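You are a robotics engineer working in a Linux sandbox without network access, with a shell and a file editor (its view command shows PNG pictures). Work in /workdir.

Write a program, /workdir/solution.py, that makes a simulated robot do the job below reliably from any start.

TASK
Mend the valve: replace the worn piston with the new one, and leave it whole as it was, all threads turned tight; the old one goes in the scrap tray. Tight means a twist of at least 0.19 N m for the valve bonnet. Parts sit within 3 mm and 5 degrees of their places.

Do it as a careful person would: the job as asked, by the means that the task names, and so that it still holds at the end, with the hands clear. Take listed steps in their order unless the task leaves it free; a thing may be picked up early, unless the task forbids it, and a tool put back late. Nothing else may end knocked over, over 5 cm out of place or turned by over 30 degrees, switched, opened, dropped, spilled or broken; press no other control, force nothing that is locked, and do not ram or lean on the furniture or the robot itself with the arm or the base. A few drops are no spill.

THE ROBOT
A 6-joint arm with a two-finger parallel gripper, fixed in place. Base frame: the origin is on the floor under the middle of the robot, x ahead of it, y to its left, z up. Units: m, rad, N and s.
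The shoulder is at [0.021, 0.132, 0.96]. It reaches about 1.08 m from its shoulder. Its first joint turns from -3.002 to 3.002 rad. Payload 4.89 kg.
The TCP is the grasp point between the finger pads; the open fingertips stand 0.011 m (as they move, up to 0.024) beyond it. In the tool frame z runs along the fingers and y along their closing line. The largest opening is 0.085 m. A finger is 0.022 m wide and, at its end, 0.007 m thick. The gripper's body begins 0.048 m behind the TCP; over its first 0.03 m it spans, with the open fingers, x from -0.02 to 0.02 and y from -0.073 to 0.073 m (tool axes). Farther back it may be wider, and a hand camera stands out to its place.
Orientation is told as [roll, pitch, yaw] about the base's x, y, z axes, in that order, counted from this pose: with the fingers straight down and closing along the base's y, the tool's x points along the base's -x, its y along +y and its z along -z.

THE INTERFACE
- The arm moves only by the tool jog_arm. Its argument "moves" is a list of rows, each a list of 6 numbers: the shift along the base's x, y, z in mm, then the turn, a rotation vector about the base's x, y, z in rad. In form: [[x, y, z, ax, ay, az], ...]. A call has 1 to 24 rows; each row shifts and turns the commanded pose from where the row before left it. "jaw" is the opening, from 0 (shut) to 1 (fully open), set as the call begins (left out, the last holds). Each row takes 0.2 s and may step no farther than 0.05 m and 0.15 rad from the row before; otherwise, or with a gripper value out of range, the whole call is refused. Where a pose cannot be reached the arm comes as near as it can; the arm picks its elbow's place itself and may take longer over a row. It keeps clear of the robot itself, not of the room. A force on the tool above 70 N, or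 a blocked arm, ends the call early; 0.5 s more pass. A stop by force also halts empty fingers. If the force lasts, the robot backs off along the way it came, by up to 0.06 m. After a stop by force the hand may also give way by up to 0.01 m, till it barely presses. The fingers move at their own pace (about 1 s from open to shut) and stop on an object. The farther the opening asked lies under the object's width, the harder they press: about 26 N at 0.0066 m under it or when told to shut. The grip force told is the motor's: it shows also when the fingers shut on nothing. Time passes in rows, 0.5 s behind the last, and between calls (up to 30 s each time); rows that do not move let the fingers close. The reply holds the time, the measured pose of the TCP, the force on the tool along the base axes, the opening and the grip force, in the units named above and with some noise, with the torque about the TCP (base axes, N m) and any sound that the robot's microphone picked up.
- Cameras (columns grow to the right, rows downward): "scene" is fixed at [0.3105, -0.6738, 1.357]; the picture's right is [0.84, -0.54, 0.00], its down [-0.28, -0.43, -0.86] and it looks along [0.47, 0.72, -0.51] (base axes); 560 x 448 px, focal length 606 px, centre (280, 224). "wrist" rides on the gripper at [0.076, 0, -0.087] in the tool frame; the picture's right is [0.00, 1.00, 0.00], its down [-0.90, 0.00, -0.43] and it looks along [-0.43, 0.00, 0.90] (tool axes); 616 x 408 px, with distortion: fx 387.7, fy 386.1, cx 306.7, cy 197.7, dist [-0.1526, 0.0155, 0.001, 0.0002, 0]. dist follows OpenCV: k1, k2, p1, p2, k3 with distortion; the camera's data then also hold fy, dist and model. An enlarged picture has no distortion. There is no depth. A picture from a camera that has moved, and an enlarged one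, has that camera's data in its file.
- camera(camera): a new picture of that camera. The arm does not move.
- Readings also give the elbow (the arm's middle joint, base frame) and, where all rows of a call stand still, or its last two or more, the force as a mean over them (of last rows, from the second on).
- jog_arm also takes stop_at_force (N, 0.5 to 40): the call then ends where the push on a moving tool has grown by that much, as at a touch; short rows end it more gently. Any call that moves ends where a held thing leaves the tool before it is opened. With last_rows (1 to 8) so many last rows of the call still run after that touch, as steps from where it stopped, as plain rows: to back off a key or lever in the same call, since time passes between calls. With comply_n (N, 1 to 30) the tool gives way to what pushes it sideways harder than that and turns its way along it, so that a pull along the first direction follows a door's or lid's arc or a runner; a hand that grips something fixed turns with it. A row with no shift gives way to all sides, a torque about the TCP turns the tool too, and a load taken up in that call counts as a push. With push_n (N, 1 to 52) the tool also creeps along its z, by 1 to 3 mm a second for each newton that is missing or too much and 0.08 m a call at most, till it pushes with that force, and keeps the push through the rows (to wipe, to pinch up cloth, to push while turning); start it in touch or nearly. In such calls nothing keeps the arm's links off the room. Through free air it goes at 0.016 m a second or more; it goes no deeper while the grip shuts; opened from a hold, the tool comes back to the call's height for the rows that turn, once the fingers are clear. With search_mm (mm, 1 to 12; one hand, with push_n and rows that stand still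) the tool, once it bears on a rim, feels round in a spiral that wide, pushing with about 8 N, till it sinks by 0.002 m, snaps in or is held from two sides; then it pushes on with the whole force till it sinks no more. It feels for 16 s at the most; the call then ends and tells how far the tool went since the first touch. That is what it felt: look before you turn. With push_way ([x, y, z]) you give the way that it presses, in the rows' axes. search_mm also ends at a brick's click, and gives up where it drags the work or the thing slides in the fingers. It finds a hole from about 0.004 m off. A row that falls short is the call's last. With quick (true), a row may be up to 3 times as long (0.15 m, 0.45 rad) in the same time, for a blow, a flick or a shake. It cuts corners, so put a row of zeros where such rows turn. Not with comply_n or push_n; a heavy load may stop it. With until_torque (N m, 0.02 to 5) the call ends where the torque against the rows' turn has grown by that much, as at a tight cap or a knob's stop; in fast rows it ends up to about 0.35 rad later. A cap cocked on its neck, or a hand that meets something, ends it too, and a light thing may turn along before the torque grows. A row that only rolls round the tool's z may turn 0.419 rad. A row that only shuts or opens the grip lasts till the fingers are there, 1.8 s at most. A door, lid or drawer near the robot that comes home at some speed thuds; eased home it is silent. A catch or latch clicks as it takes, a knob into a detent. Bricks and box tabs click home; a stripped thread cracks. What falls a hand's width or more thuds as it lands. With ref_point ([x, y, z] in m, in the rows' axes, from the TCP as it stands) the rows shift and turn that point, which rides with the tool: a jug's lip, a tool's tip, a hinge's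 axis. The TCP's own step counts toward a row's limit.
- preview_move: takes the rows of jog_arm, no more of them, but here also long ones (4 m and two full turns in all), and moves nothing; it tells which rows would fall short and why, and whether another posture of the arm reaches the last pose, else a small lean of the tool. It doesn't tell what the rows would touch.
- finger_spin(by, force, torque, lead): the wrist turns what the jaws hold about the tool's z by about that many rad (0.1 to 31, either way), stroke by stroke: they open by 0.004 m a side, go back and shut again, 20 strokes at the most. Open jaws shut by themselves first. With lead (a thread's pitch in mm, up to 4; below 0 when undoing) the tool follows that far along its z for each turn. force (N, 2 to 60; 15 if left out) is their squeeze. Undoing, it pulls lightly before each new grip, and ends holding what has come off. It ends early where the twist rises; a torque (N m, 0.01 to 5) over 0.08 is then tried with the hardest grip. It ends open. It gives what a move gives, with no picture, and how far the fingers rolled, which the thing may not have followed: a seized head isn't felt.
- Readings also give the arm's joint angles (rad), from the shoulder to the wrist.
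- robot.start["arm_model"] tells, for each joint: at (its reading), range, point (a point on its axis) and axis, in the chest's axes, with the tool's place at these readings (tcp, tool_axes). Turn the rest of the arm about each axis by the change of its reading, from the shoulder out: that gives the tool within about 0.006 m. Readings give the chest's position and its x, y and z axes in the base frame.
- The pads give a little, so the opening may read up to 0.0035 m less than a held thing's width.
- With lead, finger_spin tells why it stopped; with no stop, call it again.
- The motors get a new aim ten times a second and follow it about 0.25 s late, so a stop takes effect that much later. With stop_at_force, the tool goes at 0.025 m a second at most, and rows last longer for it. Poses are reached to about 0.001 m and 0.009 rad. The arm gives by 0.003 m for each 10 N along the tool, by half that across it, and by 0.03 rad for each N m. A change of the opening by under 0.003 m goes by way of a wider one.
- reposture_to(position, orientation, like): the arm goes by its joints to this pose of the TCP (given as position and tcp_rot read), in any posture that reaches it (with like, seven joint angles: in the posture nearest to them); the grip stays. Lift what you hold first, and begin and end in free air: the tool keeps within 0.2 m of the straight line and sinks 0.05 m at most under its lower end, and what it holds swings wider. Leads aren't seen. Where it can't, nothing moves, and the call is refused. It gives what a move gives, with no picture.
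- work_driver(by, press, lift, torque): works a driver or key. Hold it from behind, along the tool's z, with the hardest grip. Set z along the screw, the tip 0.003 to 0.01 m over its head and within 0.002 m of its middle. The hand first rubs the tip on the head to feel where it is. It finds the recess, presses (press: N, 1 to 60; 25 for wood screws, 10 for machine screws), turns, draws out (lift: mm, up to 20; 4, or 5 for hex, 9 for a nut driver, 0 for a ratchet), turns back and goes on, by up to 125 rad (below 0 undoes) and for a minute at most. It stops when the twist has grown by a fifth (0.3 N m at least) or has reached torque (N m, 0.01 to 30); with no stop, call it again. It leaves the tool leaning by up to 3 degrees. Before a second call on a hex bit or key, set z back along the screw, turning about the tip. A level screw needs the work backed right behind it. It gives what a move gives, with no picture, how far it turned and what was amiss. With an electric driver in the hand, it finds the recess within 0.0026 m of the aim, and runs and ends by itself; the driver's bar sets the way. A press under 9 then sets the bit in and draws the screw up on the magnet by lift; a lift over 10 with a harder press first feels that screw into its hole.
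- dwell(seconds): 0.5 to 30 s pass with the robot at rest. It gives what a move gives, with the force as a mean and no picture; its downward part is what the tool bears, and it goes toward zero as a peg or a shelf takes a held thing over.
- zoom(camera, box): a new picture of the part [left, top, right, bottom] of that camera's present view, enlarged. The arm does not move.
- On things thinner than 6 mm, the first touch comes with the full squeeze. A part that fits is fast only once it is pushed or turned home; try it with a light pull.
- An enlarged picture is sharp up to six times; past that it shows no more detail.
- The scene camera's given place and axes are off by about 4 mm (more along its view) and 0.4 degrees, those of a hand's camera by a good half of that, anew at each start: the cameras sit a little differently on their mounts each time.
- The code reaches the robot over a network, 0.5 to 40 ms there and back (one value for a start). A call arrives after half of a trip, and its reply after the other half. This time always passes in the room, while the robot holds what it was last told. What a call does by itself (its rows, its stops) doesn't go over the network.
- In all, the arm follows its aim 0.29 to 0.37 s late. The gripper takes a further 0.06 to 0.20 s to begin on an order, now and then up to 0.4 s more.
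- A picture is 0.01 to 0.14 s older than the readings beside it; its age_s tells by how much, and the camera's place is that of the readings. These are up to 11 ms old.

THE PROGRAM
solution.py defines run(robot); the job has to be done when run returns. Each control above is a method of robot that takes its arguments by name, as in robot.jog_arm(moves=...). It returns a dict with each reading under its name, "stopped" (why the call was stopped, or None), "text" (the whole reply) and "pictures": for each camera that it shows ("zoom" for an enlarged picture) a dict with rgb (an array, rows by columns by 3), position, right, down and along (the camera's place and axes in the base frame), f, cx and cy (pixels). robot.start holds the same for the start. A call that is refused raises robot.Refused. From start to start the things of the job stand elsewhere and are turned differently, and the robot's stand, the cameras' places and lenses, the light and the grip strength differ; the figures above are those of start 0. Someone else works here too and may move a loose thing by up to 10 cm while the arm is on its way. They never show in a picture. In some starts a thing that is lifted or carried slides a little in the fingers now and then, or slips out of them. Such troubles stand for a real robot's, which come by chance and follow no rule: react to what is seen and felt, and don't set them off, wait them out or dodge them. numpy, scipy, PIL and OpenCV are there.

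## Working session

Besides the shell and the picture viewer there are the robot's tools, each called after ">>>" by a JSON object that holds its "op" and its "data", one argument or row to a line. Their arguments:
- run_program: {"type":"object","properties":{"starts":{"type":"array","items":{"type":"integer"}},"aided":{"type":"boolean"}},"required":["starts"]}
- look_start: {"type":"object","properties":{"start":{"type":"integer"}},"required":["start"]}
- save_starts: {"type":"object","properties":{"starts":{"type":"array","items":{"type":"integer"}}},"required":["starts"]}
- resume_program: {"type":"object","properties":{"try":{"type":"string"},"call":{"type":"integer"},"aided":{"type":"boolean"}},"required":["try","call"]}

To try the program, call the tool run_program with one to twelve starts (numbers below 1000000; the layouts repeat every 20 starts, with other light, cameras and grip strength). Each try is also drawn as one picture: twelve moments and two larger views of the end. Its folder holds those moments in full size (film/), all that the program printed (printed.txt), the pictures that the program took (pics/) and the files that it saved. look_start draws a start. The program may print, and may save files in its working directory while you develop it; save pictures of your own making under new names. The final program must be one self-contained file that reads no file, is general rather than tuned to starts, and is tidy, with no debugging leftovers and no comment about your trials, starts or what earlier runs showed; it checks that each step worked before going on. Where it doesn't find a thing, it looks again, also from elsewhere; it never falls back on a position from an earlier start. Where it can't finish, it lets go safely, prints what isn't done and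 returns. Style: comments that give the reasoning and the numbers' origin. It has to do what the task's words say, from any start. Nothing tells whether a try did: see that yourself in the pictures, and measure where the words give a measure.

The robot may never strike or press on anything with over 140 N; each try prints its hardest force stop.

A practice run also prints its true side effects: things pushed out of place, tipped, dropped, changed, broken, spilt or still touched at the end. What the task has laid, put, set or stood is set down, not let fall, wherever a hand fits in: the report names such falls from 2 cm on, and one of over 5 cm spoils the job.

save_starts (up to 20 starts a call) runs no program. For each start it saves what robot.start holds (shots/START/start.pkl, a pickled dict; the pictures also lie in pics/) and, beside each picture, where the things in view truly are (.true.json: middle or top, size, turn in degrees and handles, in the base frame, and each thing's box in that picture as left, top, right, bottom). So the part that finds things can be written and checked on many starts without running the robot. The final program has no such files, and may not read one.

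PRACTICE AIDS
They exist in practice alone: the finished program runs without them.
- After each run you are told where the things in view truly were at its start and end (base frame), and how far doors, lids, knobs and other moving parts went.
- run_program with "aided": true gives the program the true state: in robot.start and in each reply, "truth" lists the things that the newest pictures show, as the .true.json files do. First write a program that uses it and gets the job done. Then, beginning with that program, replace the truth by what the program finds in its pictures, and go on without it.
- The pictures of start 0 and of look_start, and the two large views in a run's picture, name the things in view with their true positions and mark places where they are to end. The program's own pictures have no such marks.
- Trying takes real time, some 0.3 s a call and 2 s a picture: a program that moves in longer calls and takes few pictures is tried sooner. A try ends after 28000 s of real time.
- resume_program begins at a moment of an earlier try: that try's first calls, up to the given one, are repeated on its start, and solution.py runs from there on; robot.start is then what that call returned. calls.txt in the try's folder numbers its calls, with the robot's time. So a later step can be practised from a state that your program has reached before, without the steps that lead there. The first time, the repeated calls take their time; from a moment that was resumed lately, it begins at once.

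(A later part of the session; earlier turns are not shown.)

>>> {"op": "run_program", "data": {
  "starts": [4,5,7,8,9,10,11,12,13,14,15,16],
  "aided": true
}}

```text
start 4: the program ran to its end; ended at 266 s after 188 calls; force stops 0; side effects: none; picture: runs/011_start4/film.png
truly, at the start (base frame, m): new piston middle [0.593, -0.254, 0.771], turned 83.0 degrees; chrome rose middle [0.74, -0.05, 0.821], turned -90.0 degrees; push knob middle [0.74, -0.05, 0.848], turned -90.0 degrees; scrap top [0.792, -0.329, 0.744], turned 91.0 degrees
truly, at the end (base frame, m): chrome rose middle [0.739, -0.05, 0.821], turned -92.0 degrees; valve bonnet middle [0.74, -0.05, 0.825], turned -14.0 degrees; push knob middle [0.74, 0.12, 0.752], turned -90.0 degrees; worn piston middle [0.793, -0.328, 0.775], turned -86.0 degrees; scrap top [0.792, -0.329, 0.744], turned 91.0 degrees; valve leaflet middle [1.064, -0.032, 0.873], turned -91.0 degrees; scrap tray middle [0.792, -0.329, 0.757], turned 91.0 degrees
, 0.0, 0.02] o 0.0256 g 41.0
   gripped valve spring foot-tcp [-0.3  0.2  0.1] tilt 0 t 177.9
   before insert valve spring foot-tcp [-0.5 -0.4 -0. ] tilt 0 t 183.1
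insert -0.0002 t 186.2 p [0.7406, -0.0495, 0.8368] [0.004, 0.002, -0.056] F [-0.8, -0.3, 0.7] T [0.02, -0.01, -0.01] o 0.0256 g 40.6
   released valve spring foot-tcp [ -1.2   1.  -59.9] tilt 0 t 188.9
   look valve bonnet foot-tcp [  0.1  -0.8 -69.4] tilt 0 t 191.2
grip valve bonnet t 197.8 p [0.621, 0.0409, 0.78] [0.004, 0.002, -0.056] F [0.0, 0.0, 1.1] T [-0.09, 0.03, 0.02] o 0.0381 g 40.1
   gripped valve bonnet foot-tcp [ 0.   0.1 -0. ] tilt 0 t 197.8
   before insert valve bonnet foot-tcp [0.5 0.3 0.6] tilt 0 t 203.1
insert 0.0001 t 206.0 p [0.7401, -0.05, 0.8461] [0.004, 0.0, -0.056] F [0.7, -0.7, -2.9] T [0.03, 0.01, -0.04] o 0.0381 g 40.3
screw t 209.1 p [0.7402, -0.05, 0.8455] [0.003, 0.003, -2.906] F [-1.3, 3.9, 1.6] T [0.01, 0.0, 0.08] o 0.0381 g 39.7
screw t 219.6 p [0.7404, -0.0497, 0.8434] [0.0, 0.002, -2.913] F [-0.5, 4.2, 0.2] T [-0.04, -0.03, 0.02] o 0.0379 g 41.1
screw t 230.9 p [0.7397, -0.0498, 0.8413] [0.003, 0.0, -2.911] F [2.9, 4.0, 0.7] T [0.0, 0.0, 0.08] o 0.0377 g 40.2
  !! ['stopped in row 13: the torque grew by the amount asked; the commanded pose is now the measured one'] keys ["joints allow a turn about the tool's z of", 'stopped in row 13'] t 240.6 p [0.7398, -0.0509, 0.8406] [-0.002, 0.0, -1.833] F [-0.3, -0.4, -1.4] T [0.03, 0.01, -0.03] o 0.0378 g 40.8
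screw t 240.6 p [0.7398, -0.0509, 0.8406] [-0.002, 0.0, -1.833] F [-0.3, -0.4, -1.4] T [0.03, 0.01, -0.03] o 0.0378 g 40.8
tight t 241.6 p [0.7398, -0.0509, 0.8406] [-0.002, -0.002, -1.824] F [-2.1, -3.2, 0.7] T [0.0, 0.01, 0.11] o 0.0378 g 40.9
tight t 242.5 p [0.7399, -0.05, 0.8407] [-0.002, -0.002, -1.923] F [-1.2, -0.4, 0.5] T [0.03, 0.05, 0.11] o 0.0378 g 40.4
tight t 243.5 p [0.7401, -0.0498, 0.8407] [-0.002, -0.002, -2.026] F [-1.0, -0.2, -0.3] T [0.0, -0.01, 0.2] o 0.0371 g 40.7
   released valve bonnet foot-tcp [  0.1   0.2 -60.6] tilt 0 t 247.6
   look chrome rose foot-tcp [  0.2  -2.2 -71. ] tilt 0 t 250.4
grip chrome rose t 256.2 p [0.63, 0.1587, 0.7809] [0.002, -0.002, 0.101] F [0.4, 0.4, 0.7] T [0.08, 0.08, 0.0] o 0.0496 g 39.7
   gripped chrome rose foot-tcp [ 0.   0.3 -0.4] tilt 0 t 256.2
   before insert chrome rose foot-tcp [-0.2 -0.4 -1. ] tilt 0 t 260.1
insert 0.0169 t 263.4 p [0.7412, -0.0494, 0.8629] [0.002, -0.002, 0.101] F [-0.1, -0.3, -0.7] T [0.03, 0.0, 0.0] o 0.0496 g 39.4
LOST jam
[]

start 5: the program ran to its end; ended at 195 s after 151 calls; force stops 0; side effects: none; picture: runs/011_start5/film.png
truly, at the start (base frame, m): new piston middle [0.623, -0.25, 0.771], turned 89.0 degrees; chrome rose middle [0.74, 0.05, 0.821], turned -90.0 degrees; push knob middle [0.74, 0.05, 0.848], turned -90.0 degrees; scrap top [0.747, -0.2, 0.744], turned -72.0 degrees
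truly, at the end (base frame, m): chrome rose middle [0.629, 0.259, 0.754], turned -90.0 degrees; valve bonnet middle [0.74, 0.05, 0.831], turned -24.0 degrees; push knob middle [0.739, 0.22, 0.752], turned -90.0 degrees; worn piston middle [0.746, -0.201, 0.775], turned -90.0 degrees; scrap top [0.747, -0.2, 0.744], turned -72.0 degrees; scrap tray middle [0.747, -0.2, 0.757], turned -72.0 degrees; valve leaflet middle [1.034, -0.041, 0.873], turned -98.0 degrees
 0 t 104.8
grip valve spring t 111.8 p [0.7402, 0.0497, 0.8373] [0.0, 0.003, -0.001] F [0.0, 0.2, 0.2] T [0.02, -0.02, 0.02] o 0.0255 g 42.0
   gripped valve spring foot-tcp [-0.2  0.3 -0.3] tilt 0 t 111.8
   before put valve spring foot-tcp [0.1 0.2 0.3] tilt 0 t 115.8
put 0.0001 t 118.9 p [0.6294, 0.0489, 0.7771] [0.0, 0.003, -0.001] F [-0.1, 0.7, 0.6] T [-0.01, 0.02, 0.03] o 0.0255 g 42.2
   released valve spring foot-tcp [  0.    0.2 -60.2] tilt 0 t 121.4
grip worn piston t 129.0 p [0.7404, 0.0504, 0.8376] [0.002, 0.005, -0.002] F [0.1, 0.6, 1.1] T [0.01, 0.05, 0.02] o 0.016 g 41.9
   gripped worn piston foot-tcp [-0.4 -0.4 -0.6] tilt 0 t 129.0
   tray worn piston foot-tcp [-0.6  0.  -0.6] tilt 1 t 133.2
   before put worn piston foot-tcp [ 0.1 -0.6 -0.2] tilt 1 t 134.6
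put 0.0005 t 137.5 p [0.7458, -0.2012, 0.8155] [0.0, -0.002, -0.002] F [0.8, 0.4, -0.4] T [0.02, -0.03, -0.03] o 0.016 g 41.5
   released worn piston foot-tcp [ -0.3  -0.7 -60.7] tilt 0 t 140.1
   look new piston foot-tcp [  0.4   0.1 -71.8] tilt 0 t 145.4
grip new piston t 151.0 p [0.6238, -0.2496, 0.8105] [-0.002, 0.0, -0.002] F [0.7, 0.9, 0.5] T [0.0, -0.01, -0.01] o 0.0162 g 41.5
   gripped new piston foot-tcp [-0.8 -0.4  0.5] tilt 1 t 151.0
   before insert new piston foot-tcp [-0.6 -0.1  0.8] tilt 1 t 156.8
insert -0.0006 t 161.4 p [0.7407, 0.0495, 0.8364] [-0.002, 0.0, -0.002] F [0.9, 1.0, 0.3] T [-0.01, 0.01, -0.01] o 0.0162 g 42.1
   released new piston foot-tcp [ -0.3   0.1 -59.6] tilt 0 t 163.9
   look valve spring foot-tcp [  0.8   0.7 -69.9] tilt 0 t 166.0
grip valve spring t 171.5 p [0.629, 0.0493, 0.778] [-0.002, 0.0, -0.002] F [0.1, 0.8, -0.3] T [0.01, -0.02, 0.01] o 0.0257 g 41.7
   gripped valve spring foot-tcp [ 0.  -0.3 -1. ] tilt 0 t 171.5
   before insert valve spring foot-tcp [ 0.3  0.4 -0.7] tilt 0 t 174.7
insert 0.0010 t 177.9 p [0.7396, 0.0492, 0.838] [-0.002, 0.0, -0.002] F [0.9, 0.3, 0.9] T [0.01, 0.01, -0.03] o 0.0257 g 41.9
   released valve spring foot-tcp [  0.4   1.2 -60.9] tilt 0 t 180.4
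   look valve bonnet foot-tcp [  0.1   0.6 -70.1] tilt 0 t 182.7
grip valve bonnet t 186.5 p [0.6187, 0.1388, 0.7802] [-0.002, 0.0, -0.002] F [-1.1, -0.2, 0.3] T [0.04, 0.05, -0.01] o 0.0378 g 41.5
   gripped valve bonnet foot-tcp [ 0.3  0.2 -0.2] tilt 0 t 186.5
   before insert valve bonnet foot-tcp [ 0.   0.  -0.4] tilt 0 t 189.8
insert 0.0031 t 192.5 p [0.7387, 0.0496, 0.8491] [-0.002, 0.0, -0.002] F [0.4, 0.3, -2.3] T [0.01, 0.02, -0.01] o 0.0376 g 41.6
LOST jam
[]

start 7: the program ran to its end; ended at 197 s after 149 calls; force stops 0; side effects: none; picture: runs/011_start7/film.png
truly, at the start (base frame, m): new piston middle [0.677, -0.068, 0.771], turned -36.0 degrees; chrome rose middle [0.79, -0.1, 0.821], turned -90.0 degrees; push knob middle [0.79, -0.1, 0.848], turned -90.0 degrees; scrap top [0.896, -0.342, 0.744], turned -77.0 degrees
truly, at the end (base frame, m): chrome rose middle [0.811, 0.219, 0.754], turned -90.0 degrees; valve bonnet middle [0.79, -0.1, 0.831], turned -32.0 degrees; push knob middle [0.73, 0.129, 0.752], turned -90.0 degrees; worn piston middle [0.879, -0.335, 0.775], turned -90.0 degrees; scrap top [0.896, -0.342, 0.744], turned -77.0 degrees; valve leaflet middle [1.027, 0.007, 0.873], turned -108.0 degrees; scrap tray middle [0.896, -0.342, 0.757], turned -77.0 degrees
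5] tilt 0 t 107.6
grip valve spring t 115.5 p [0.7901, -0.1, 0.8374] [0.004, 0.0, -0.11] F [-0.7, -0.1, -0.2] T [0.01, 0.02, 0.01] o 0.0253 g 39.8
   gripped valve spring foot-tcp [-0.1  0.  -0.4] tilt 0 t 115.5
   before put valve spring foot-tcp [-0.2 -0.3 -0.6] tilt 0 t 119.7
put 0.0002 t 122.8 p [0.7903, 0.0594, 0.7772] [0.004, 0.0, -0.11] F [-0.4, -0.1, 0.3] T [-0.02, -0.01, 0.0] o 0.0253 g 39.7
   released valve spring foot-tcp [ -1.1   0.5 -59.4] tilt 0 t 125.3
grip worn piston t 132.6 p [0.7889, -0.1001, 0.837] [0.004, 0.0, -0.11] F [-0.5, 0.1, -0.3] T [0.0, 0.0, -0.01] o 0.0159 g 39.7
   gripped worn piston foot-tcp [1.1 0.1 0. ] tilt 0 t 132.6
   tray worn piston foot-tcp [ 1.3  0.3 -0. ] tilt 0 t 136.7
   before put worn piston foot-tcp [ 1.2 -0.2 -0.4] tilt 0 t 138.2
put 0.0001 t 141.3 p [0.8775, -0.3348, 0.8151] [0.004, 0.0, -0.11] F [-0.9, -0.1, 0.1] T [-0.02, 0.02, 0.03] o 0.0159 g 40.0
   released worn piston foot-tcp [  1.6  -0.2 -60.3] tilt 0 t 143.8
   look new piston foot-tcp [ -0.1   2.  -69.1] tilt 0 t 148.3
grip new piston t 153.0 p [0.677, -0.0678, 0.811] [0.002, -0.004, -0.111] F [0.2, -0.1, -0.1] T [0.03, -0.02, 0.0] o 0.016 g 39.6
   gripped new piston foot-tcp [ 0.  -0.2 -0. ] tilt 0 t 153.0
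   before insert new piston foot-tcp [0.1 0.1 0.3] tilt 0 t 156.2
insert 0.0001 t 160.5 p [0.7905, -0.1001, 0.8371] [0.002, -0.004, -0.11] F [0.3, -1.0, -0.1] T [-0.01, 0.0, -0.01] o 0.016 g 39.7
   released new piston foot-tcp [  0.4   0.7 -61. ] tilt 0 t 163.1
   look valve spring foot-tcp [ -0.3  -1.  -71. ] tilt 0 t 165.4
grip valve spring t 171.9 p [0.7906, 0.061, 0.7773] [0.002, 0.0, -0.112] F [-0.3, -0.4, 0.2] T [0.01, 0.05, 0.0] o 0.0251 g 40.1
   gripped valve spring foot-tcp [-0.6  0.  -0.3] tilt 0 t 171.9
   before insert valve spring foot-tcp [-0.4  0.1 -0.4] tilt 0 t 175.3
insert 0.0003 t 178.5 p [0.7919, -0.1006, 0.8373] [0.002, 0.0, -0.112] F [-0.3, -0.5, -0.3] T [0.03, 0.0, 0.0] o 0.0251 g 39.9
   released valve spring foot-tcp [ -0.8   0.1 -62.7] tilt 0 t 181.0
   look valve bonnet foot-tcp [ -0.3   1.3 -71.3] tilt 0 t 183.3
grip valve bonnet t 188.3 p [0.6805, 0.0402, 0.78] [0.002, -0.002, -0.112] F [-1.8, 0.7, 0.7] T [0.05, -0.05, 0.02] o 0.0376 g 40.0
   gripped valve bonnet foot-tcp [-0.5 -0.2 -0. ] tilt 0 t 188.3
   before insert valve bonnet foot-tcp [-0.5 -0.1  0.6] tilt 0 t 191.6
insert 0.0044 t 194.2 p [0.7889, -0.099, 0.8504] [0.002, 0.0, -0.112] F [0.2, -0.3, -1.5] T [0.01, 0.0, -0.04] o 0.0376 g 40.4
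LOST jam
[]

start 8: the program ran to its end; ended at 171 s after 127 calls; force stops 0; side effects: none; picture: runs/011_start8/film.png
truly, at the start (base frame, m): new piston middle [0.674, -0.188, 0.771], turned 99.0 degrees; chrome rose middle [0.74, 0.0, 0.821], turned -90.0 degrees; push knob middle [0.74, 0.0, 0.848], turned -90.0 degrees; scrap top [0.772, -0.311, 0.744], turned -93.0 degrees
truly, at the end (base frame, m): new piston middle [0.74, 0.0, 0.797], turned 109.0 degrees; valve spring middle [0.63, 0.0, 0.753], turned -102.0 degrees; chrome rose middle [0.63, 0.21, 0.754], turned -90.0 degrees; valve bonnet middle [0.621, 0.089, 0.765], turned -22.0 degrees; push knob middle [0.739, 0.171, 0.752], turned -90.0 degrees; worn piston middle [0.771, -0.311, 0.775], turned -90.0 degrees; scrap top [0.772, -0.311, 0.744], turned -93.0 degrees; valve leaflet middle [1.022, -0.061, 0.873], turned -87.0 degrees; scrap tray middle [0.772, -0.311, 0.757], turned -93.0 degrees
2.7 p [0.6294, 0.2099, 0.7802] [0.0, -0.003, -0.002] F [0.4, -0.7, 0.5] T [0.03, 0.04, -0.02] o 0.0501 g 33.4
   released chrome rose foot-tcp [ -1.1   1.6 -61. ] tilt 0 t 55.4
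undo t 68.4 p [0.7397, 0.0, 0.8408] [0.0, 0.002, 2.849] F [0.0, 0.0, -2.5] T [0.02, 0.0, -0.01] o 0.0374 g 33.8
undo t 77.8 p [0.7399, -0.0001, 0.8436] [0.0, -0.002, 2.852] F [1.9, -3.5, 0.3] T [0.0, 0.02, -0.05] o 0.0378 g 33.9
undo t 87.6 p [0.7395, -0.0, 0.8445] [0.002, -0.004, 2.847] F [1.7, -2.6, 1.4] T [0.04, 0.02, -0.04] o 0.0378 g 33.8
undo t 97.5 p [0.7402, 0.0001, 0.8449] [0.0, 0.0, 2.85] F [1.2, 0.6, 0.7] T [0.05, 0.02, 0.0] o 0.0382 g 33.9
pull t 98.8 p [0.7399, 0.0002, 0.8523] [0.002, 0.0, 2.85] F [-0.1, 1.0, -2.0] T [-0.04, -0.03, -0.01] o 0.0382 g 34.1
   lifted valve bonnet foot-tcp [ 0.  -0.4 -0.3] tilt 0 t 102.2
   before put valve bonnet foot-tcp [ 1.  -0.1 -0.7] tilt 0 t 104.8
put 0.0009 t 107.8 p [0.6205, 0.0895, 0.7809] [0.0, 0.0, 0.002] F [0.8, -0.2, -2.2] T [0.02, 0.03, -0.02] o 0.0375 g 34.4
   released valve bonnet foot-tcp [  0.9  -0.2 -62.5] tilt 0 t 110.4
grip valve spring t 119.4 p [0.7404, -0.0002, 0.837] [0.0, 0.0, 0.002] F [0.4, 0.5, 0.9] T [0.01, 0.0, 0.01] o 0.0258 g 33.7
   gripped valve spring foot-tcp [-0.4  0.2 -0. ] tilt 0 t 119.4
   before put valve spring foot-tcp [0.3 0.4 0.3] tilt 0 t 123.5
put -0.0004 t 126.5 p [0.6299, -0.0001, 0.7766] [0.0, 0.0, 0.002] F [-0.1, 0.1, 0.4] T [0.02, -0.04, 0.03] o 0.0248 g 33.3
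   released valve spring foot-tcp [  0.1   0.8 -60.7] tilt 0 t 129.3
grip worn piston t 137.0 p [0.7402, -0.0004, 0.8367] [0.0, 0.002, 0.002] F [0.0, 1.0, -0.7] T [-0.04, 0.03, -0.02] o 0.0162 g 33.8
   gripped worn piston foot-tcp [-0.2  0.4  0.3] tilt 0 t 137.0
   tray worn piston foot-tcp [-0.4  0.5  0.3] tilt 0 t 141.5
   before put worn piston foot-tcp [-0.2 -0.1  0.2] tilt 0 t 143.0
put -0.0008 t 146.1 p [0.7713, -0.3112, 0.8142] [0.0, 0.002, 0.002] F [0.3, 0.7, 1.1] T [0.01, -0.03, 0.02] o 0.0162 g 33.6
   released worn piston foot-tcp [ -1.4  -2.1 -58.5] tilt 0 t 148.7
   look new piston foot-tcp [  1.2   2.7 -71.2] tilt 0 t 153.8
grip new piston t 161.2 p [0.6737, -0.1875, 0.8117] [0.0, 0.0, 0.002] F [-0.5, 0.6, 0.1] T [0.01, 0.01, -0.01] o 0.0155 g 33.9
   gripped new piston foot-tcp [ 0.3 -0.5 -0.7] tilt 0 t 161.2
   before insert new piston foot-tcp [ 0.3 -0.4 -0.3] tilt 0 t 165.7
insert 0.0403 t 167.6 p [0.7391, 0.0014, 0.8773] [-0.004, 0.0, 0.002] F [-0.3, -1.7, -1.0] T [-0.13, -0.02, 0.03] o 0.0155 g 34.0
LOST jam
[]

start 9: the program ran to its end; ended at 137 s after 100 calls; force stops 0; side effects: none; picture: runs/011_start9/film.png
truly, at the start (base frame, m): new piston middle [0.659, -0.201, 0.771], turned -56.0 degrees; chrome rose middle [0.84, -0.05, 0.821], turned -90.0 degrees; push knob middle [0.84, -0.05, 0.848], turned -90.0 degrees; scrap top [0.854, -0.364, 0.744], turned -79.0 degrees
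truly, at the end (base frame, m): new piston middle [0.659, -0.201, 0.771], turned -56.0 degrees; valve spring middle [0.729, -0.049, 0.753], turned -90.0 degrees; chrome rose middle [0.73, 0.159, 0.754], turned -90.0 degrees; valve bonnet middle [0.72, 0.041, 0.765], turned -27.0 degrees; push knob middle [0.839, 0.12, 0.752], turned -90.0 degrees; worn piston middle [0.84, -0.05, 0.797], turned -90.0 degrees; scrap top [0.854, -0.364, 0.744], turned -79.0 degrees; valve leaflet middle [1.061, 0.057, 0.873], turned -97.0 degrees; scrap tray middle [0.854, -0.364, 0.757], turned -79.0 degrees
] tilt 0 t 28.1
put 0.0006 t 31.3 p [0.8391, 0.1201, 0.7661] [0.005, 0.0, 0.0] F [0.3, 0.1, 0.6] T [0.03, -0.03, 0.02] o 0.046 g 30.0
   released push knob foot-tcp [ -0.8   0.6 -60.8] tilt 0 t 34.0
grip chrome rose t 41.5 p [0.8395, -0.0502, 0.846] [0.0, 0.0, 0.0] F [0.1, 0.2, -0.9] T [0.0, 0.01, -0.02] o 0.05 g 30.3
   gripped chrome rose foot-tcp [0.5 0.2 0.5] tilt 0 t 41.5
   before put chrome rose foot-tcp [ 0.2 -0.5  0.7] tilt 0 t 47.0
put -0.0005 t 50.1 p [0.73, 0.1587, 0.7795] [0.0, 0.0, 0.0] F [0.5, -0.2, 0.4] T [-0.01, 0.02, 0.04] o 0.05 g 30.0
   released chrome rose foot-tcp [ -1.6  -0.2 -61.7] tilt 0 t 52.7
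undo t 65.3 p [0.8393, -0.0498, 0.8416] [-0.002, -0.002, 2.827] F [-3.2, 2.7, 0.5] T [-0.04, -0.02, -0.01] o 0.0373 g 30.9
undo t 74.8 p [0.8397, -0.05, 0.8435] [0.003, -0.002, 2.827] F [0.7, 0.0, 2.1] T [-0.02, 0.03, -0.04] o 0.0374 g 30.3
undo t 84.3 p [0.8397, -0.0501, 0.8449] [0.004, -0.004, 2.823] F [-0.1, -1.5, 2.1] T [0.01, 0.02, -0.05] o 0.0376 g 31.0
undo t 94.3 p [0.84, -0.0499, 0.845] [0.005, -0.001, 2.829] F [0.0, 0.2, -0.7] T [0.01, -0.01, 0.0] o 0.038 g 30.3
pull t 95.6 p [0.8397, -0.0499, 0.8537] [0.005, -0.001, 2.827] F [-0.3, 0.2, -2.0] T [0.0, 0.02, 0.03] o 0.038 g 30.7
   lifted valve bonnet foot-tcp [-0.9 -0.2  1.2] tilt 0 t 98.7
   before put valve bonnet foot-tcp [-0.5  0.3  1.5] tilt 0 t 101.2
put -0.0009 t 104.3 p [0.7201, 0.0412, 0.7791] [0.004, 0.004, -0.028] F [-0.3, 0.3, -1.1] T [0.02, 0.03, 0.01] o 0.038 g 30.7
   released valve bonnet foot-tcp [ -0.1  -1.3 -58.6] tilt 0 t 106.9
grip valve spring t 114.8 p [0.84, -0.0499, 0.8371] [0.004, 0.004, -0.028] F [-0.1, 0.7, -0.5] T [0.05, 0.0, -0.03] o 0.0254 g 30.6
   gripped valve spring foot-tcp [ 0.  -0.1 -0.1] tilt 0 t 114.8
   before put valve spring foot-tcp [-0.1 -0.2 -0.1] tilt 0 t 118.8
put 0.0001 t 121.9 p [0.7293, -0.0494, 0.7771] [0.004, 0.004, -0.028] F [0.1, 0.1, 0.5] T [0.02, -0.03, -0.01] o 0.0254 g 31.4
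   released valve spring foot-tcp [ -1.5   2.4 -59.9] tilt 0 t 124.4
grip worn piston t 132.2 p [0.8397, -0.0503, 0.8374] [0.004, 0.005, -0.028] F [0.4, 0.5, 0.0] T [0.02, -0.01, 0.01] o 0.0161 g 30.9
   gripped worn piston foot-tcp [ 0.3  0.3 -0.4] tilt 0 t 132.2
LOST worn piston t 133.9 p [0.8398, -0.0516, 0.8881] [0.004, 0.005, -0.028] F [0.3, -0.2, -0.1] T [-0.03, 0.01, 0.0] o 0.0001 g 13.1
LOST worn piston
[{'name': 'worn piston', 'centre': [0.84, -0.05, 0.797], 'size': [0.042, 0.042, 0.062], 'yaw': -90.0, 'tilt': 0, 'foot_top_z': [0.766, 0.828]}]

start 10: the program ran to its end; ended at 154 s after 123 calls; force stops 0; side effects: none; picture: runs/011_start10/film.png
truly, at the start (base frame, m): new piston middle [0.523, -0.107, 0.771], turned -158.0 degrees; chrome rose middle [0.69, 0.0, 0.821], turned -90.0 degrees; push knob middle [0.69, 0.0, 0.848], turned -90.0 degrees; scrap top [0.644, -0.262, 0.744], turned 128.0 degrees
truly, at the end (base frame, m): new piston middle [0.69, 0.0, 0.797], turned -159.0 degrees; valve spring middle [0.58, 0.0, 0.753], turned -90.0 degrees; chrome rose middle [0.58, 0.21, 0.754], turned -90.0 degrees; valve bonnet middle [0.569, 0.09, 0.765], turned -26.0 degrees; push knob middle [0.689, 0.17, 0.752], turned -90.0 degrees; worn piston middle [0.643, -0.262, 0.775], turned -90.0 degrees; scrap top [0.645, -0.261, 0.744], turned 128.0 degrees; valve leaflet middle [0.916, -0.027, 0.873], turned -93.0 degrees; scrap tray middle [0.645, -0.261, 0.757], turned 128.0 degrees
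 [0.002, 0.0, 0.002] F [0.0, -0.2, -0.8] T [0.05, 0.03, -0.02] o 0.0502 g 29.6
   released chrome rose foot-tcp [  0.    1.4 -60.5] tilt 0 t 48.8
undo t 60.0 p [0.6893, 0.0002, 0.8432] [0.001, -0.003, 2.843] F [-1.5, 0.1, 4.2] T [0.0, 0.05, -0.07] o 0.037 g 29.5
undo t 69.5 p [0.6901, -0.0, 0.8432] [0.0, -0.002, 2.852] F [2.2, -2.0, -0.5] T [0.02, 0.05, -0.04] o 0.0378 g 29.8
undo t 78.5 p [0.6894, 0.0001, 0.8443] [0.0, -0.003, 2.85] F [0.2, -0.7, 0.8] T [0.01, 0.03, -0.01] o 0.0374 g 30.3
undo t 87.5 p [0.6901, 0.0002, 0.8454] [0.0, -0.003, 2.85] F [-1.9, -1.9, -1.1] T [-0.01, 0.07, 0.01] o 0.0377 g 29.5
pull t 88.7 p [0.6901, 0.0004, 0.8528] [-0.002, -0.002, 2.847] F [-0.6, 0.2, -1.4] T [-0.02, -0.01, 0.0] o 0.0377 g 29.8
   lifted valve bonnet foot-tcp [0.1 0.2 1.2] tilt 0 t 91.7
   before put valve bonnet foot-tcp [ 0.1 -0.5  0.2] tilt 0 t 94.1
put -0.0005 t 97.2 p [0.5691, 0.0901, 0.7795] [-0.002, -0.002, 0.004] F [-1.1, -0.2, -2.4] T [-0.04, -0.02, 0.01] o 0.0377 g 29.8
   released valve bonnet foot-tcp [  0.4   1.1 -58.9] tilt 0 t 99.5
grip valve spring t 106.2 p [0.6902, 0.0004, 0.8372] [-0.002, -0.002, 0.004] F [-0.5, -0.3, 0.2] T [0.0, 0.03, 0.0] o 0.0258 g 29.8
   gripped valve spring foot-tcp [-0.2 -0.4 -0.2] tilt 0 t 106.2
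   before put valve spring foot-tcp [-0.4 -0.2 -0.5] tilt 0 t 110.1
put 0.0003 t 113.0 p [0.58, -0.0002, 0.7773] [-0.002, -0.002, 0.004] F [-0.3, 0.1, 1.0] T [-0.02, -0.01, -0.03] o 0.0258 g 29.8
   released valve spring foot-tcp [ -0.2   1.1 -58.2] tilt 0 t 115.4
grip worn piston t 123.9 p [0.6904, 0.0006, 0.8376] [0.0, 0.0, 0.002] F [0.6, 0.4, -0.5] T [0.04, 0.01, 0.01] o 0.0161 g 29.2
   gripped worn piston foot-tcp [-0.4 -0.6 -0.6] tilt 1 t 123.9
   tray worn piston foot-tcp [-0.9 -0.4 -0.9] tilt 1 t 127.9
   before put worn piston foot-tcp [-0.7  0.1 -0.3] tilt 1 t 129.4
put 0.0007 t 132.2 p [0.643, -0.2613, 0.8157] [0.0, -0.001, 0.002] F [0.0, -1.1, -0.5] T [0.03, -0.01, -0.03] o 0.0161 g 29.3
   released worn piston foot-tcp [ -0.3   0.  -61.1] tilt 0 t 134.6
   look new piston foot-tcp [  0.1   0.  -69.5] tilt 0 t 139.3
grip new piston t 143.8 p [0.5226, -0.1074, 0.8112] [0.002, 0.002, 0.002] F [-0.4, -0.2, -0.6] T [0.01, -0.01, 0.03] o 0.0157 g 30.3
   gripped new piston foot-tcp [ 0.4  0.4 -0.2] tilt 1 t 143.8
   before insert new piston foot-tcp [ 0.4  0.  -0.1] tilt 1 t 148.8
insert 0.0398 t 150.6 p [0.6897, 0.001, 0.8768] [0.002, 0.002, 0.002] F [-0.4, -0.9, 0.5] T [-0.03, 0.03, 0.0] o 0.0157 g 30.1
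LOST jam
[]

start 11: the program ran to its end; ended at 29 s after 27 calls; force stops 0; side effects: none; picture: runs/011_start11/film.png
truly, at the start (base frame, m): new piston middle [0.698, -0.111, 0.771], turned 175.0 degrees; chrome rose middle [0.79, 0.05, 0.821], turned -90.0 degrees; push knob middle [0.79, 0.05, 0.848], turned -90.0 degrees; scrap top [0.87, -0.251, 0.744], turned 40.0 degrees
truly, at the end (base frame, m): new piston middle [0.698, -0.111, 0.771], turned 175.0 degrees; chrome rose middle [0.79, 0.05, 0.821], turned -90.0 degrees; valve bonnet middle [0.79, 0.05, 0.825], turned -90.0 degrees; push knob middle [0.765, 0.381, 0.752], turned 116.0 degrees; scrap top [0.87, -0.251, 0.744], turned 40.0 degrees; valve leaflet middle [1.019, 0.165, 0.873], turned -74.0 degrees
V [0.79 0.05]
{'valve spring': array([0.68, 0.05]), 'valve bonnet': array([0.67, 0.14]), 'push knob': array([0.79, 0.22]), 'chrome rose': array([0.68, 0.26])}
grip push knob t 21.4 p [0.7901, 0.0499, 0.8616] [-0.004, -0.002, 0.002] F [-1.4, -0.1, 0.0] T [-0.04, -0.01, 0.0] o 0.0459 g 30.4
   gripped push knob foot-tcp [-0.1  0.1 -0.1] tilt 0 t 21.4
  !! ['heard: pop'] keys ["joints allow a turn about the tool's z of", 'heard'] t 22.8 p [0.7908, 0.0504, 0.8727] [-0.005, 0.001, 0.002] F [-2.1, -1.5, -0.9] T [-0.03, 0.09, 0.02] o 0.0459 g 30.0
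  !! ['heard: thud', 'stopped in row 9: the held thing left the tool; the commanded pose is now the measured one'] keys ["joints allow a turn about the tool's z of", 'heard', 'stopped in row 9'] t 26.1 p [0.7918, 0.2205, 0.8195] [-0.002, 0.005, 0.002] F [0.7, 0.6, -0.3] T [-0.02, 0.05, -0.05] o 0.0 g 24.3
LOST push knob t 26.1 p [0.7918, 0.2205, 0.8195] [-0.002, 0.005, 0.002] F [0.7, 0.6, -0.3] T [-0.02, 0.05, -0.05] o 0.0 g 24.3
LOST push knob
  MOVED lost0 {'name': 'push knob', 'centre': [0.79, 0.05, 0.848], 'size': [0.046, 0.046, 0.024], 'yaw': -90.0, 'tilt': 0, 'foot_top_z': [0.836, 0.86]} {'name': 'push knob', 'centre': [0.765, 0.38, 0.754], 'size': [0.046, 0.046, 0.024], 'yaw': 115.0, 'tilt': 3, 'foot_top_z': [0.741, 0.767]}
[{'name': 'push knob', 'centre': [0.765, 0.381, 0.752], 'size': [0.046, 0.046, 0.024], 'yaw': 116.0, 'tilt': 0, 'foot_top_z': [0.74, 0.763]}]

start 12: the program ran to its end; ended at 171 s after 127 calls; force stops 0; side effects: none; picture: runs/011_start12/film.png
truly, at the start (base frame, m): new piston middle [0.654, -0.058, 0.771], turned 160.0 degrees; chrome rose middle [0.74, 0.1, 0.821], turned -90.0 degrees; push knob middle [0.74, 0.1, 0.848], turned -90.0 degrees; scrap top [0.777, -0.202, 0.744], turned -110.0 degrees; scrap tray middle [0.777, -0.202, 0.757], turned -110.0 degrees
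truly, at the end (base frame, m): new piston middle [0.74, 0.1, 0.797], turned 174.0 degrees; valve spring middle [0.63, 0.1, 0.753], turned -90.0 degrees; chrome rose middle [0.63, 0.309, 0.754], turned -90.0 degrees; valve bonnet middle [0.62, 0.19, 0.765], turned -26.0 degrees; push knob middle [0.74, 0.27, 0.752], turned -90.0 degrees; worn piston middle [0.776, -0.201, 0.775], turned -90.0 degrees; scrap top [0.777, -0.202, 0.744], turned -110.0 degrees; valve leaflet middle [1.034, 0.049, 0.873], turned -90.0 degrees; scrap tray middle [0.777, -0.202, 0.757], turned -110.0 degrees
 0.3088, 0.7799] [0.002, 0.002, 0.001] F [1.2, -0.1, 0.8] T [0.04, -0.03, 0.0] o 0.0501 g 28.0
   released chrome rose foot-tcp [  0.    0.9 -62.2] tilt 0 t 56.1
undo t 68.5 p [0.7403, 0.0997, 0.8417] [0.0, 0.0, 2.85] F [1.3, -2.2, -0.2] T [0.0, -0.03, -0.07] o 0.0376 g 29.0
undo t 78.6 p [0.7398, 0.0999, 0.8432] [-0.003, -0.004, 2.85] F [2.4, 0.7, 1.9] T [0.05, 0.05, -0.05] o 0.0375 g 28.8
undo t 88.7 p [0.7397, 0.1, 0.8448] [-0.002, -0.002, 2.848] F [0.3, -1.0, 2.9] T [-0.02, 0.0, -0.01] o 0.0375 g 28.3
undo t 99.2 p [0.7398, 0.0997, 0.845] [-0.003, 0.005, 2.852] F [4.2, -0.2, -0.3] T [-0.05, -0.13, 0.0] o 0.0382 g 28.2
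pull t 100.5 p [0.7393, 0.0996, 0.8523] [-0.003, 0.0, 2.85] F [0.2, -0.9, -1.8] T [0.03, 0.01, -0.01] o 0.0382 g 29.5
   lifted valve bonnet foot-tcp [ 0.4 -0.1  0.9] tilt 0 t 104.0
   before put valve bonnet foot-tcp [0.6 0.2 0.8] tilt 0 t 106.5
put -0.0012 t 109.6 p [0.6197, 0.19, 0.7788] [-0.002, 0.0, 0.002] F [0.3, 0.3, -1.9] T [0.02, 0.02, 0.02] o 0.0382 g 28.7
   released valve bonnet foot-tcp [ -0.3   2.7 -61.5] tilt 0 t 112.3
grip valve spring t 119.6 p [0.7403, 0.0998, 0.8374] [-0.002, 0.0, 0.0] F [-1.4, -0.5, 0.5] T [-0.03, -0.01, 0.01] o 0.0256 g 28.5
   gripped valve spring foot-tcp [-0.3  0.2 -0.4] tilt 0 t 119.6
   before put valve spring foot-tcp [-0.5  0.1 -0.6] tilt 0 t 123.7
put 0.0004 t 126.8 p [0.6296, 0.0999, 0.7774] [-0.002, 0.0, 0.0] F [-0.1, 0.0, 0.4] T [0.02, -0.01, 0.02] o 0.0256 g 29.4
   released valve spring foot-tcp [  1.7  -0.1 -60.4] tilt 0 t 129.4
grip worn piston t 136.5 p [0.7403, 0.0999, 0.8374] [-0.002, 0.0, 0.002] F [0.4, 0.9, 0.4] T [0.0, -0.01, 0.03] o 0.0162 g 28.5
   gripped worn piston foot-tcp [-0.3  0.1 -0.4] tilt 0 t 136.5
   tray worn piston foot-tcp [ 0.1 -0.3  0.1] tilt 0 t 141.0
   before put worn piston foot-tcp [ 0.1  0.2 -0.7] tilt 0 t 142.6
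put 0.0005 t 145.7 p [0.7764, -0.2013, 0.8155] [-0.002, 0.0, 0.0] F [0.4, -0.3, -0.1] T [-0.01, -0.01, -0.02] o 0.0162 g 28.7
   released worn piston foot-tcp [ -2.4   0.5 -58. ] tilt 0 t 148.3
   look new piston foot-tcp [  1.3   1.4 -67.6] tilt 0 t 153.3
grip new piston t 160.8 p [0.6534, -0.0585, 0.8117] [-0.002, 0.0, 0.0] F [0.6, 1.1, -0.3] T [0.01, 0.03, 0.03] o 0.0157 g 28.6
   gripped new piston foot-tcp [ 0.6  0.5 -0.7] tilt 1 t 160.8
   before insert new piston foot-tcp [ 0.9  0.5 -0.2] tilt 0 t 166.1
insert 0.0402 t 167.8 p [0.7399, 0.0999, 0.8772] [-0.002, 0.002, 0.0] F [-1.0, -0.3, 0.3] T [-0.05, 0.04, -0.03] o 0.0157 g 29.1
LOST jam
[]

start 13: the program ran to its end; ended at 197 s after 154 calls; force stops 0; side effects: none; picture: runs/011_start13/film.png
truly, at the start (base frame, m): new piston middle [0.69, -0.22, 0.771], turned -83.0 degrees; chrome rose middle [0.74, -0.05, 0.821], turned -90.0 degrees; push knob middle [0.74, -0.05, 0.848], turned -90.0 degrees; scrap top [0.79, -0.32, 0.744], turned -90.0 degrees; scrap tray middle [0.79, -0.32, 0.757], turned -90.0 degrees
truly, at the end (base frame, m): chrome rose middle [0.63, 0.16, 0.754], turned -90.0 degrees; valve bonnet middle [0.74, -0.05, 0.831], turned -25.0 degrees; push knob middle [0.74, 0.12, 0.752], turned -90.0 degrees; worn piston middle [0.791, -0.319, 0.775], turned -90.0 degrees; scrap top [0.79, -0.32, 0.744], turned -90.0 degrees; valve leaflet middle [0.987, -0.098, 0.873], turned -97.0 degrees; scrap tray middle [0.79, -0.32, 0.757], turned -90.0 degrees

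grip valve spring t 113.8 p [0.7393, -0.0501, 0.8371] [0.002, 0.004, -0.056] F [-0.3, -0.3, -0.7] T [0.0, 0.05, -0.03] o 0.0257 g 40.9
   gripped valve spring foot-tcp [ 0.7  0.1 -0.1] tilt 0 t 113.8
   before put valve spring foot-tcp [ 1.  -0.5 -0.1] tilt 0 t 117.8
put 0.0002 t 120.6 p [0.6313, -0.0489, 0.7772] [0.002, 0.004, -0.056] F [0.1, -0.6, -0.1] T [0.0, -0.02, 0.0] o 0.0257 g 40.8
   released valve spring foot-tcp [  0.9  -0.3 -60.4] tilt 0 t 123.1
grip worn piston t 129.8 p [0.7401, -0.0502, 0.8369] [0.003, 0.005, -0.056] F [-0.6, -0.3, 0.9] T [0.01, -0.01, 0.01] o 0.0159 g 40.5
   gripped worn piston foot-tcp [-0.1  0.2  0.1] tilt 0 t 129.8
   tray worn piston foot-tcp [ 0.3 -0.3  0.4] tilt 0 t 134.1
   before put worn piston foot-tcp [-0.1  0.2  0.1] tilt 0 t 135.6
put -0.0000 t 138.6 p [0.7905, -0.3184, 0.815] [0.002, 0.002, -0.056] F [-0.2, 0.0, 0.6] T [0.01, -0.01, 0.04] o 0.0159 g 41.1
   released worn piston foot-tcp [  0.6  -1.1 -59.1] tilt 0 t 141.1
   look new piston foot-tcp [ -0.8  -0.6 -71.2] tilt 0 t 145.8
grip new piston t 151.2 p [0.6902, -0.2201, 0.8113] [0.002, 0.0, -0.056] F [-1.1, -0.2, 0.9] T [0.0, 0.0, 0.03] o 0.0155 g 40.8
   gripped new piston foot-tcp [-0.2  0.1 -0.3] tilt 0 t 151.2
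   before insert new piston foot-tcp [ 0.  -0.1 -0.5] tilt 0 t 154.6
insert 0.0003 t 159.0 p [0.7405, -0.0495, 0.8373] [0.0, 0.0, -0.056] F [-0.1, -0.7, 0.4] T [-0.04, 0.02, 0.04] o 0.0155 g 41.0
   released new piston foot-tcp [  0.5  -0.9 -60.2] tilt 0 t 161.5
   look valve spring foot-tcp [ -2.3  -2.8 -70.1] tilt 0 t 163.6
grip valve spring t 170.0 p [0.6326, -0.049, 0.7768] [0.0, 0.002, -0.056] F [-0.1, -0.3, -0.1] T [0.0, -0.01, -0.03] o 0.0255 g 41.0
   gripped valve spring foot-tcp [-0.6  0.   0.2] tilt 0 t 170.0
   before insert valve spring foot-tcp [-1.2 -0.3 -0. ] tilt 0 t 173.2
insert -0.0000 t 176.5 p [0.7399, -0.0502, 0.837] [0.002, 0.0, -0.056] F [0.8, -0.1, 0.9] T [-0.01, -0.01, 0.0] o 0.0255 g 40.9
   released valve spring foot-tcp [ -1.   -0.2 -59.8] tilt 0 t 179.0
   look valve bonnet foot-tcp [ -1.8  -2.7 -69.5] tilt 0 t 181.3
grip valve bonnet t 186.5 p [0.6211, 0.042, 0.7796] [0.002, 0.0, -0.056] F [0.7, 0.5, 0.1] T [0.03, -0.02, 0.01] o 0.0378 g 40.1
   gripped valve bonnet foot-tcp [-0.1  0.   0.4] tilt 0 t 186.5
   before insert valve bonnet foot-tcp [0.2 0.  0.1] tilt 0 t 191.5
insert 0.0036 t 194.1 p [0.7417, -0.0502, 0.8496] [0.002, 0.0, -0.056] F [0.2, -0.6, -1.6] T [0.0, -0.04, 0.01] o 0.0378 g 41.0
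LOST jam
[]

start 14: the program ran to its end; ended at 161 s after 124 calls; force stops 0; side effects: none; picture: runs/011_start14/film.png
truly, at the start (base frame, m): new piston middle [0.562, -0.167, 0.771], turned -105.0 degrees; chrome rose middle [0.74, 0.05, 0.821], turned -90.0 degrees; push knob middle [0.74, 0.05, 0.848], turned -90.0 degrees; scrap top [0.89, -0.204, 0.744], turned -76.0 degrees
truly, at the end (base frame, m): new piston middle [0.74, 0.05, 0.797], turned -105.0 degrees; valve spring middle [0.63, 0.05, 0.753], turned -90.0 degrees; chrome rose middle [0.63, 0.26, 0.754], turned -90.0 degrees; valve bonnet middle [0.619, 0.14, 0.765], turned -27.0 degrees; push knob middle [0.739, 0.22, 0.752], turned -90.0 degrees; worn piston middle [0.89, -0.204, 0.775], turned -90.0 degrees; scrap top [0.89, -0.204, 0.744], turned -76.0 degrees; valve leaflet middle [0.97, 0.184, 0.873], turned -88.0 degrees; scrap tray middle [0.89, -0.204, 0.757], turned -76.0 degrees
.7801] [0.002, 0.0, -0.002] F [0.2, -0.3, -0.5] T [0.03, -0.01, -0.02] o 0.0501 g 33.3
   released chrome rose foot-tcp [  1.    1.9 -61.7] tilt 0 t 52.3
undo t 64.0 p [0.7393, 0.0501, 0.8414] [0.002, -0.002, 2.85] F [-1.4, 2.0, 0.2] T [0.0, 0.01, -0.06] o 0.0374 g 33.7
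undo t 73.4 p [0.7393, 0.0501, 0.8434] [0.0, 0.0, 2.847] F [-0.2, -1.2, -0.5] T [-0.02, 0.0, -0.04] o 0.0374 g 33.6
undo t 83.0 p [0.7395, 0.0501, 0.8448] [0.002, -0.002, 2.85] F [0.1, -0.7, 1.7] T [0.0, 0.02, -0.07] o 0.0379 g 33.3
undo t 92.4 p [0.7399, 0.05, 0.8452] [0.002, -0.002, 2.853] F [1.0, 0.1, 0.5] T [0.03, -0.06, -0.01] o 0.038 g 34.5
pull t 93.6 p [0.739, 0.0499, 0.8533] [0.002, -0.004, 2.852] F [-0.2, -0.8, -2.4] T [-0.01, -0.02, -0.01] o 0.038 g 34.1
   lifted valve bonnet foot-tcp [0.2 0.6 0.9] tilt 0 t 96.7
   before put valve bonnet foot-tcp [-0.3  0.5  1.5] tilt 0 t 99.2
put -0.0007 t 102.2 p [0.6193, 0.1399, 0.7793] [0.004, 0.0, -0.004] F [0.0, -0.1, -1.9] T [-0.02, 0.02, -0.01] o 0.038 g 34.2
   released valve bonnet foot-tcp [  1.1  -0.4 -58.5] tilt 0 t 104.7
grip valve spring t 113.3 p [0.7403, 0.0495, 0.8372] [0.004, 0.0, -0.004] F [0.2, -0.1, 0.0] T [-0.02, 0.02, 0.01] o 0.0258 g 33.2
   gripped valve spring foot-tcp [-0.3  0.5 -0.2] tilt 0 t 113.3
   before put valve spring foot-tcp [-1.   0.  -0.7] tilt 0 t 117.3
put 0.0003 t 120.2 p [0.6301, 0.0504, 0.7773] [0.004, 0.002, -0.004] F [-1.2, -0.1, -0.1] T [-0.02, -0.03, -0.04] o 0.0258 g 33.6
   released valve spring foot-tcp [  0.   -0.3 -59. ] tilt 0 t 122.7
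grip worn piston t 131.7 p [0.7396, 0.0502, 0.8365] [-0.005, 0.002, -0.003] F [0.5, 0.3, -0.5] T [-0.04, 0.02, 0.02] o 0.016 g 34.0
   gripped worn piston foot-tcp [ 0.4 -0.2  0.5] tilt 0 t 131.7
   tray worn piston foot-tcp [ 0.7 -0.1  0.8] tilt 0 t 136.0
   before put worn piston foot-tcp [0.8 0.2 0.1] tilt 0 t 137.5
put -0.0006 t 140.6 p [0.8895, -0.2038, 0.8144] [0.0, 0.002, -0.003] F [-0.6, -0.7, 0.7] T [0.03, -0.04, 0.02] o 0.016 g 33.5
   released worn piston foot-tcp [  0.1   0.7 -59. ] tilt 0 t 143.1
   look new piston foot-tcp [  0.3   0.4 -70.8] tilt 0 t 148.5
grip new piston t 152.3 p [0.5616, -0.167, 0.8106] [0.0, 0.003, -0.003] F [-0.2, 0.1, -0.9] T [0.01, 0.0, 0.02] o 0.0152 g 34.3
   gripped new piston foot-tcp [0.4 0.  0.4] tilt 0 t 152.3
   before insert new piston foot-tcp [-0.2 -0.1  0.6] tilt 0 t 156.2
insert 0.0390 t 158.1 p [0.7409, 0.0504, 0.876] [0.0, 0.005, -0.003] F [-0.5, -0.9, -0.2] T [-0.02, 0.04, 0.0] o 0.0152 g 34.0
LOST jam
[]

start 15: the program ran to its end; ended at 32 s after 27 calls; force stops 0; side effects: none; picture: runs/011_start15/film.png
truly, at the start (base frame, m): new piston middle [0.667, -0.109, 0.771], turned -19.0 degrees; chrome rose middle [0.79, 0.05, 0.821], turned -90.0 degrees; push knob middle [0.79, 0.05, 0.848], turned -90.0 degrees; scrap top [0.779, -0.209, 0.744], turned -91.0 degrees
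truly, at the end (base frame, m): new piston middle [0.667, -0.109, 0.771], turned -19.0 degrees; chrome rose middle [0.79, 0.05, 0.821], turned -90.0 degrees; valve bonnet middle [0.79, 0.05, 0.825], turned -90.0 degrees; push knob middle [0.678, 0.309, 0.752], turned -107.0 degrees; scrap top [0.779, -0.209, 0.744], turned -91.0 degrees; valve leaflet middle [1.058, 0.072, 0.873], turned -85.0 degrees
V [0.79 0.05]
{'valve spring': array([0.68, 0.05]), 'valve bonnet': array([0.67, 0.14]), 'push knob': array([0.79, 0.22]), 'chrome rose': array([0.68, 0.26])}
grip push knob t 23.6 p [0.79, 0.0498, 0.8624] [0.0, -0.002, 0.002] F [0.2, -0.4, -0.1] T [0.0, -0.03, 0.02] o 0.046 g 42.0
   gripped push knob foot-tcp [ 0.   0.2 -0.9] tilt 0 t 23.6
  !! ['heard: pop'] keys ["joints allow a turn about the tool's z of", 'heard'] t 25.1 p [0.7903, 0.0497, 0.8739] [0.0, 0.0, 0.002] F [-0.3, -0.9, -0.4] T [0.03, 0.01, 0.0] o 0.046 g 41.7
  !! ['heard: thud', 'stopped in row 9: the held thing left the tool; the commanded pose is now the measured one'] keys ["joints allow a turn about the tool's z of", 'heard', 'stopped in row 9'] t 28.5 p [0.789, 0.2208, 0.8122] [-0.002, -0.002, 0.004] F [0.6, -0.7, -0.5] T [0.0, 0.04, -0.03] o 0.0 g 29.5
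LOST push knob t 28.5 p [0.789, 0.2208, 0.8122] [-0.002, -0.002, 0.004] F [0.6, -0.7, -0.5] T [0.0, 0.04, -0.03] o 0.0 g 29.5
LOST push knob
  MOVED lost0 {'name': 'push knob', 'centre': [0.79, 0.05, 0.848], 'size': [0.046, 0.046, 0.024], 'yaw': -90.0, 'tilt': 0, 'foot_top_z': [0.836, 0.86]} {'name': 'push knob', 'centre': [0.714, 0.302, 0.764], 'size': [0.046, 0.046, 0.024], 'yaw': -113.0, 'tilt': 113, 'foot_top_z': [0.735, 0.794]}
  MOVED lost1 {'name': 'push knob', 'centre': [0.714, 0.302, 0.764], 'size': [0.046, 0.046, 0.024], 'yaw': -113.0, 'tilt': 113, 'foot_top_z': [0.735, 0.794]} {'name': 'push knob', 'centre': [0.678, 0.309, 0.752], 'size': [0.046, 0.046, 0.024], 'yaw': -107.0, 'tilt': 180, 'foot_top_z': [0.74, 0.763]}
[{'name': 'push knob', 'centre': [0.678, 0.309, 0.752], 'size': [0.046, 0.046, 0.024], 'yaw': -107.0, 'tilt': 180, 'foot_top_z': [0.74, 0.763]}]

start 16: the program ran to its end; ended at 275 s after 211 calls; force stops 0; side effects: none; picture: runs/011_start16/film.png
truly, at the start (base frame, m): new piston middle [0.776, -0.386, 0.771], turned -107.0 degrees; chrome rose middle [0.84, -0.05, 0.821], turned -90.0 degrees; push knob middle [0.84, -0.05, 0.848], turned -90.0 degrees; scrap top [0.906, -0.296, 0.744], turned -69.0 degrees
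truly, at the end (base frame, m): chrome rose middle [0.84, -0.05, 0.821], turned -90.0 degrees; push knob middle [0.84, -0.05, 0.848], turned -90.0 degrees; worn piston middle [0.888, -0.288, 0.775], turned -90.0 degrees; scrap top [0.906, -0.296, 0.744], turned -69.0 degrees; valve leaflet middle [1.136, -0.076, 0.873], turned -100.0 degrees; scrap tray middle [0.906, -0.296, 0.757], turned -69.0 degrees
23] F [3.7, 1.8, -3.6] T [-0.03, -0.05, -0.06] o 0.038 g 37.9
screw t 199.6 p [0.8397, -0.0502, 0.8447] [0.004, 0.004, -2.873] F [3.5, 3.0, 0.2] T [0.0, 0.0, 0.02] o 0.038 g 37.3
screw t 209.4 p [0.8396, -0.0503, 0.8425] [0.0, 0.002, -2.871] F [2.5, 1.2, 0.6] T [0.03, -0.05, 0.03] o 0.0377 g 37.5
screw t 218.8 p [0.8392, -0.0504, 0.8413] [0.002, -0.001, -2.873] F [2.2, 3.5, 1.2] T [-0.02, -0.02, 0.04] o 0.0376 g 37.9
  !! ['stopped in row 13: the torque grew by the amount asked; the commanded pose is now the measured one'] keys ["joints allow a turn about the tool's z of", 'stopped in row 13'] t 228.0 p [0.84, -0.051, 0.8402] [0.002, 0.0, -1.714] F [1.0, 0.3, -0.1] T [0.01, -0.06, -0.34] o 0.0373 g 38.0
screw t 228.0 p [0.84, -0.051, 0.8402] [0.002, 0.0, -1.714] F [1.0, 0.3, -0.1] T [0.01, -0.06, -0.34] o 0.0373 g 38.0
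tight t 228.8 p [0.8399, -0.051, 0.8402] [0.001, 0.0, -1.793] F [0.3, 0.3, 0.5] T [-0.03, 0.01, 0.34] o 0.0373 g 37.8
tight t 230.4 p [0.84, -0.0507, 0.8403] [0.0, 0.0, -1.885] F [-0.5, 0.6, 0.4] T [-0.01, 0.04, 0.65] o 0.0373 g 38.1
tight t 231.2 p [0.8397, -0.051, 0.8405] [0.0, -0.002, -1.992] F [0.9, 1.3, 0.0] T [0.01, -0.01, 0.5] o 0.0376 g 37.8
   released valve bonnet foot-tcp [ -0.6   0.5 -61. ] tilt 0 t 235.9
   look chrome rose foot-tcp [ -0.3   0.1 -70.4] tilt 0 t 238.5
grip chrome rose t 245.1 p [0.7298, 0.1584, 0.7802] [0.0, 0.0, 0.009] F [0.5, 0.5, 0.1] T [0.0, 0.02, -0.01] o 0.0499 g 36.9
   gripped chrome rose foot-tcp [ 0.2 -0.4  0.3] tilt 0 t 245.1
   before insert chrome rose foot-tcp [ 0.3  0.4 -0.4] tilt 0 t 250.4
insert 0.0006 t 254.7 p [0.8391, -0.0497, 0.8466] [-0.002, -0.001, 0.007] F [0.6, 0.5, 0.2] T [-0.01, -0.04, 0.01] o 0.0499 g 37.3
   released chrome rose foot-tcp [  2.1   0.6 -60.6] tilt 0 t 257.1
   look push knob foot-tcp [  1.2  -1.2 -70. ] tilt 0 t 259.4
grip push knob t 266.0 p [0.8407, 0.1198, 0.7654] [0.0, -0.001, 0.007] F [0.2, -0.3, 0.0] T [0.02, 0.0, -0.01] o 0.0462 g 37.3
   gripped push knob foot-tcp [-0.7  0.2  0.1] tilt 0 t 266.0
   before insert push knob foot-tcp [-0.2  0.4  0.2] tilt 0 t 270.3
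  !! ['heard: snap'] keys ["joints allow a turn about the tool's z of", 'heard', 'stopped in row 9'] t 272.9 p [0.8405, -0.0503, 0.8616] [0.0, -0.001, 0.007] F [0.5, 1.3, 1.4] T [0.03, -0.01, 0.01] o 0.0462 g 37.3
insert 0.0001 t 272.9 p [0.8405, -0.0503, 0.8616] [0.0, -0.001, 0.007] F [0.5, 1.3, 1.4] T [0.03, -0.01, 0.01] o 0.0462 g 37.3
   released push knob foot-tcp [  0.   -0.4 -59.3] tilt 0 t 275.3
```

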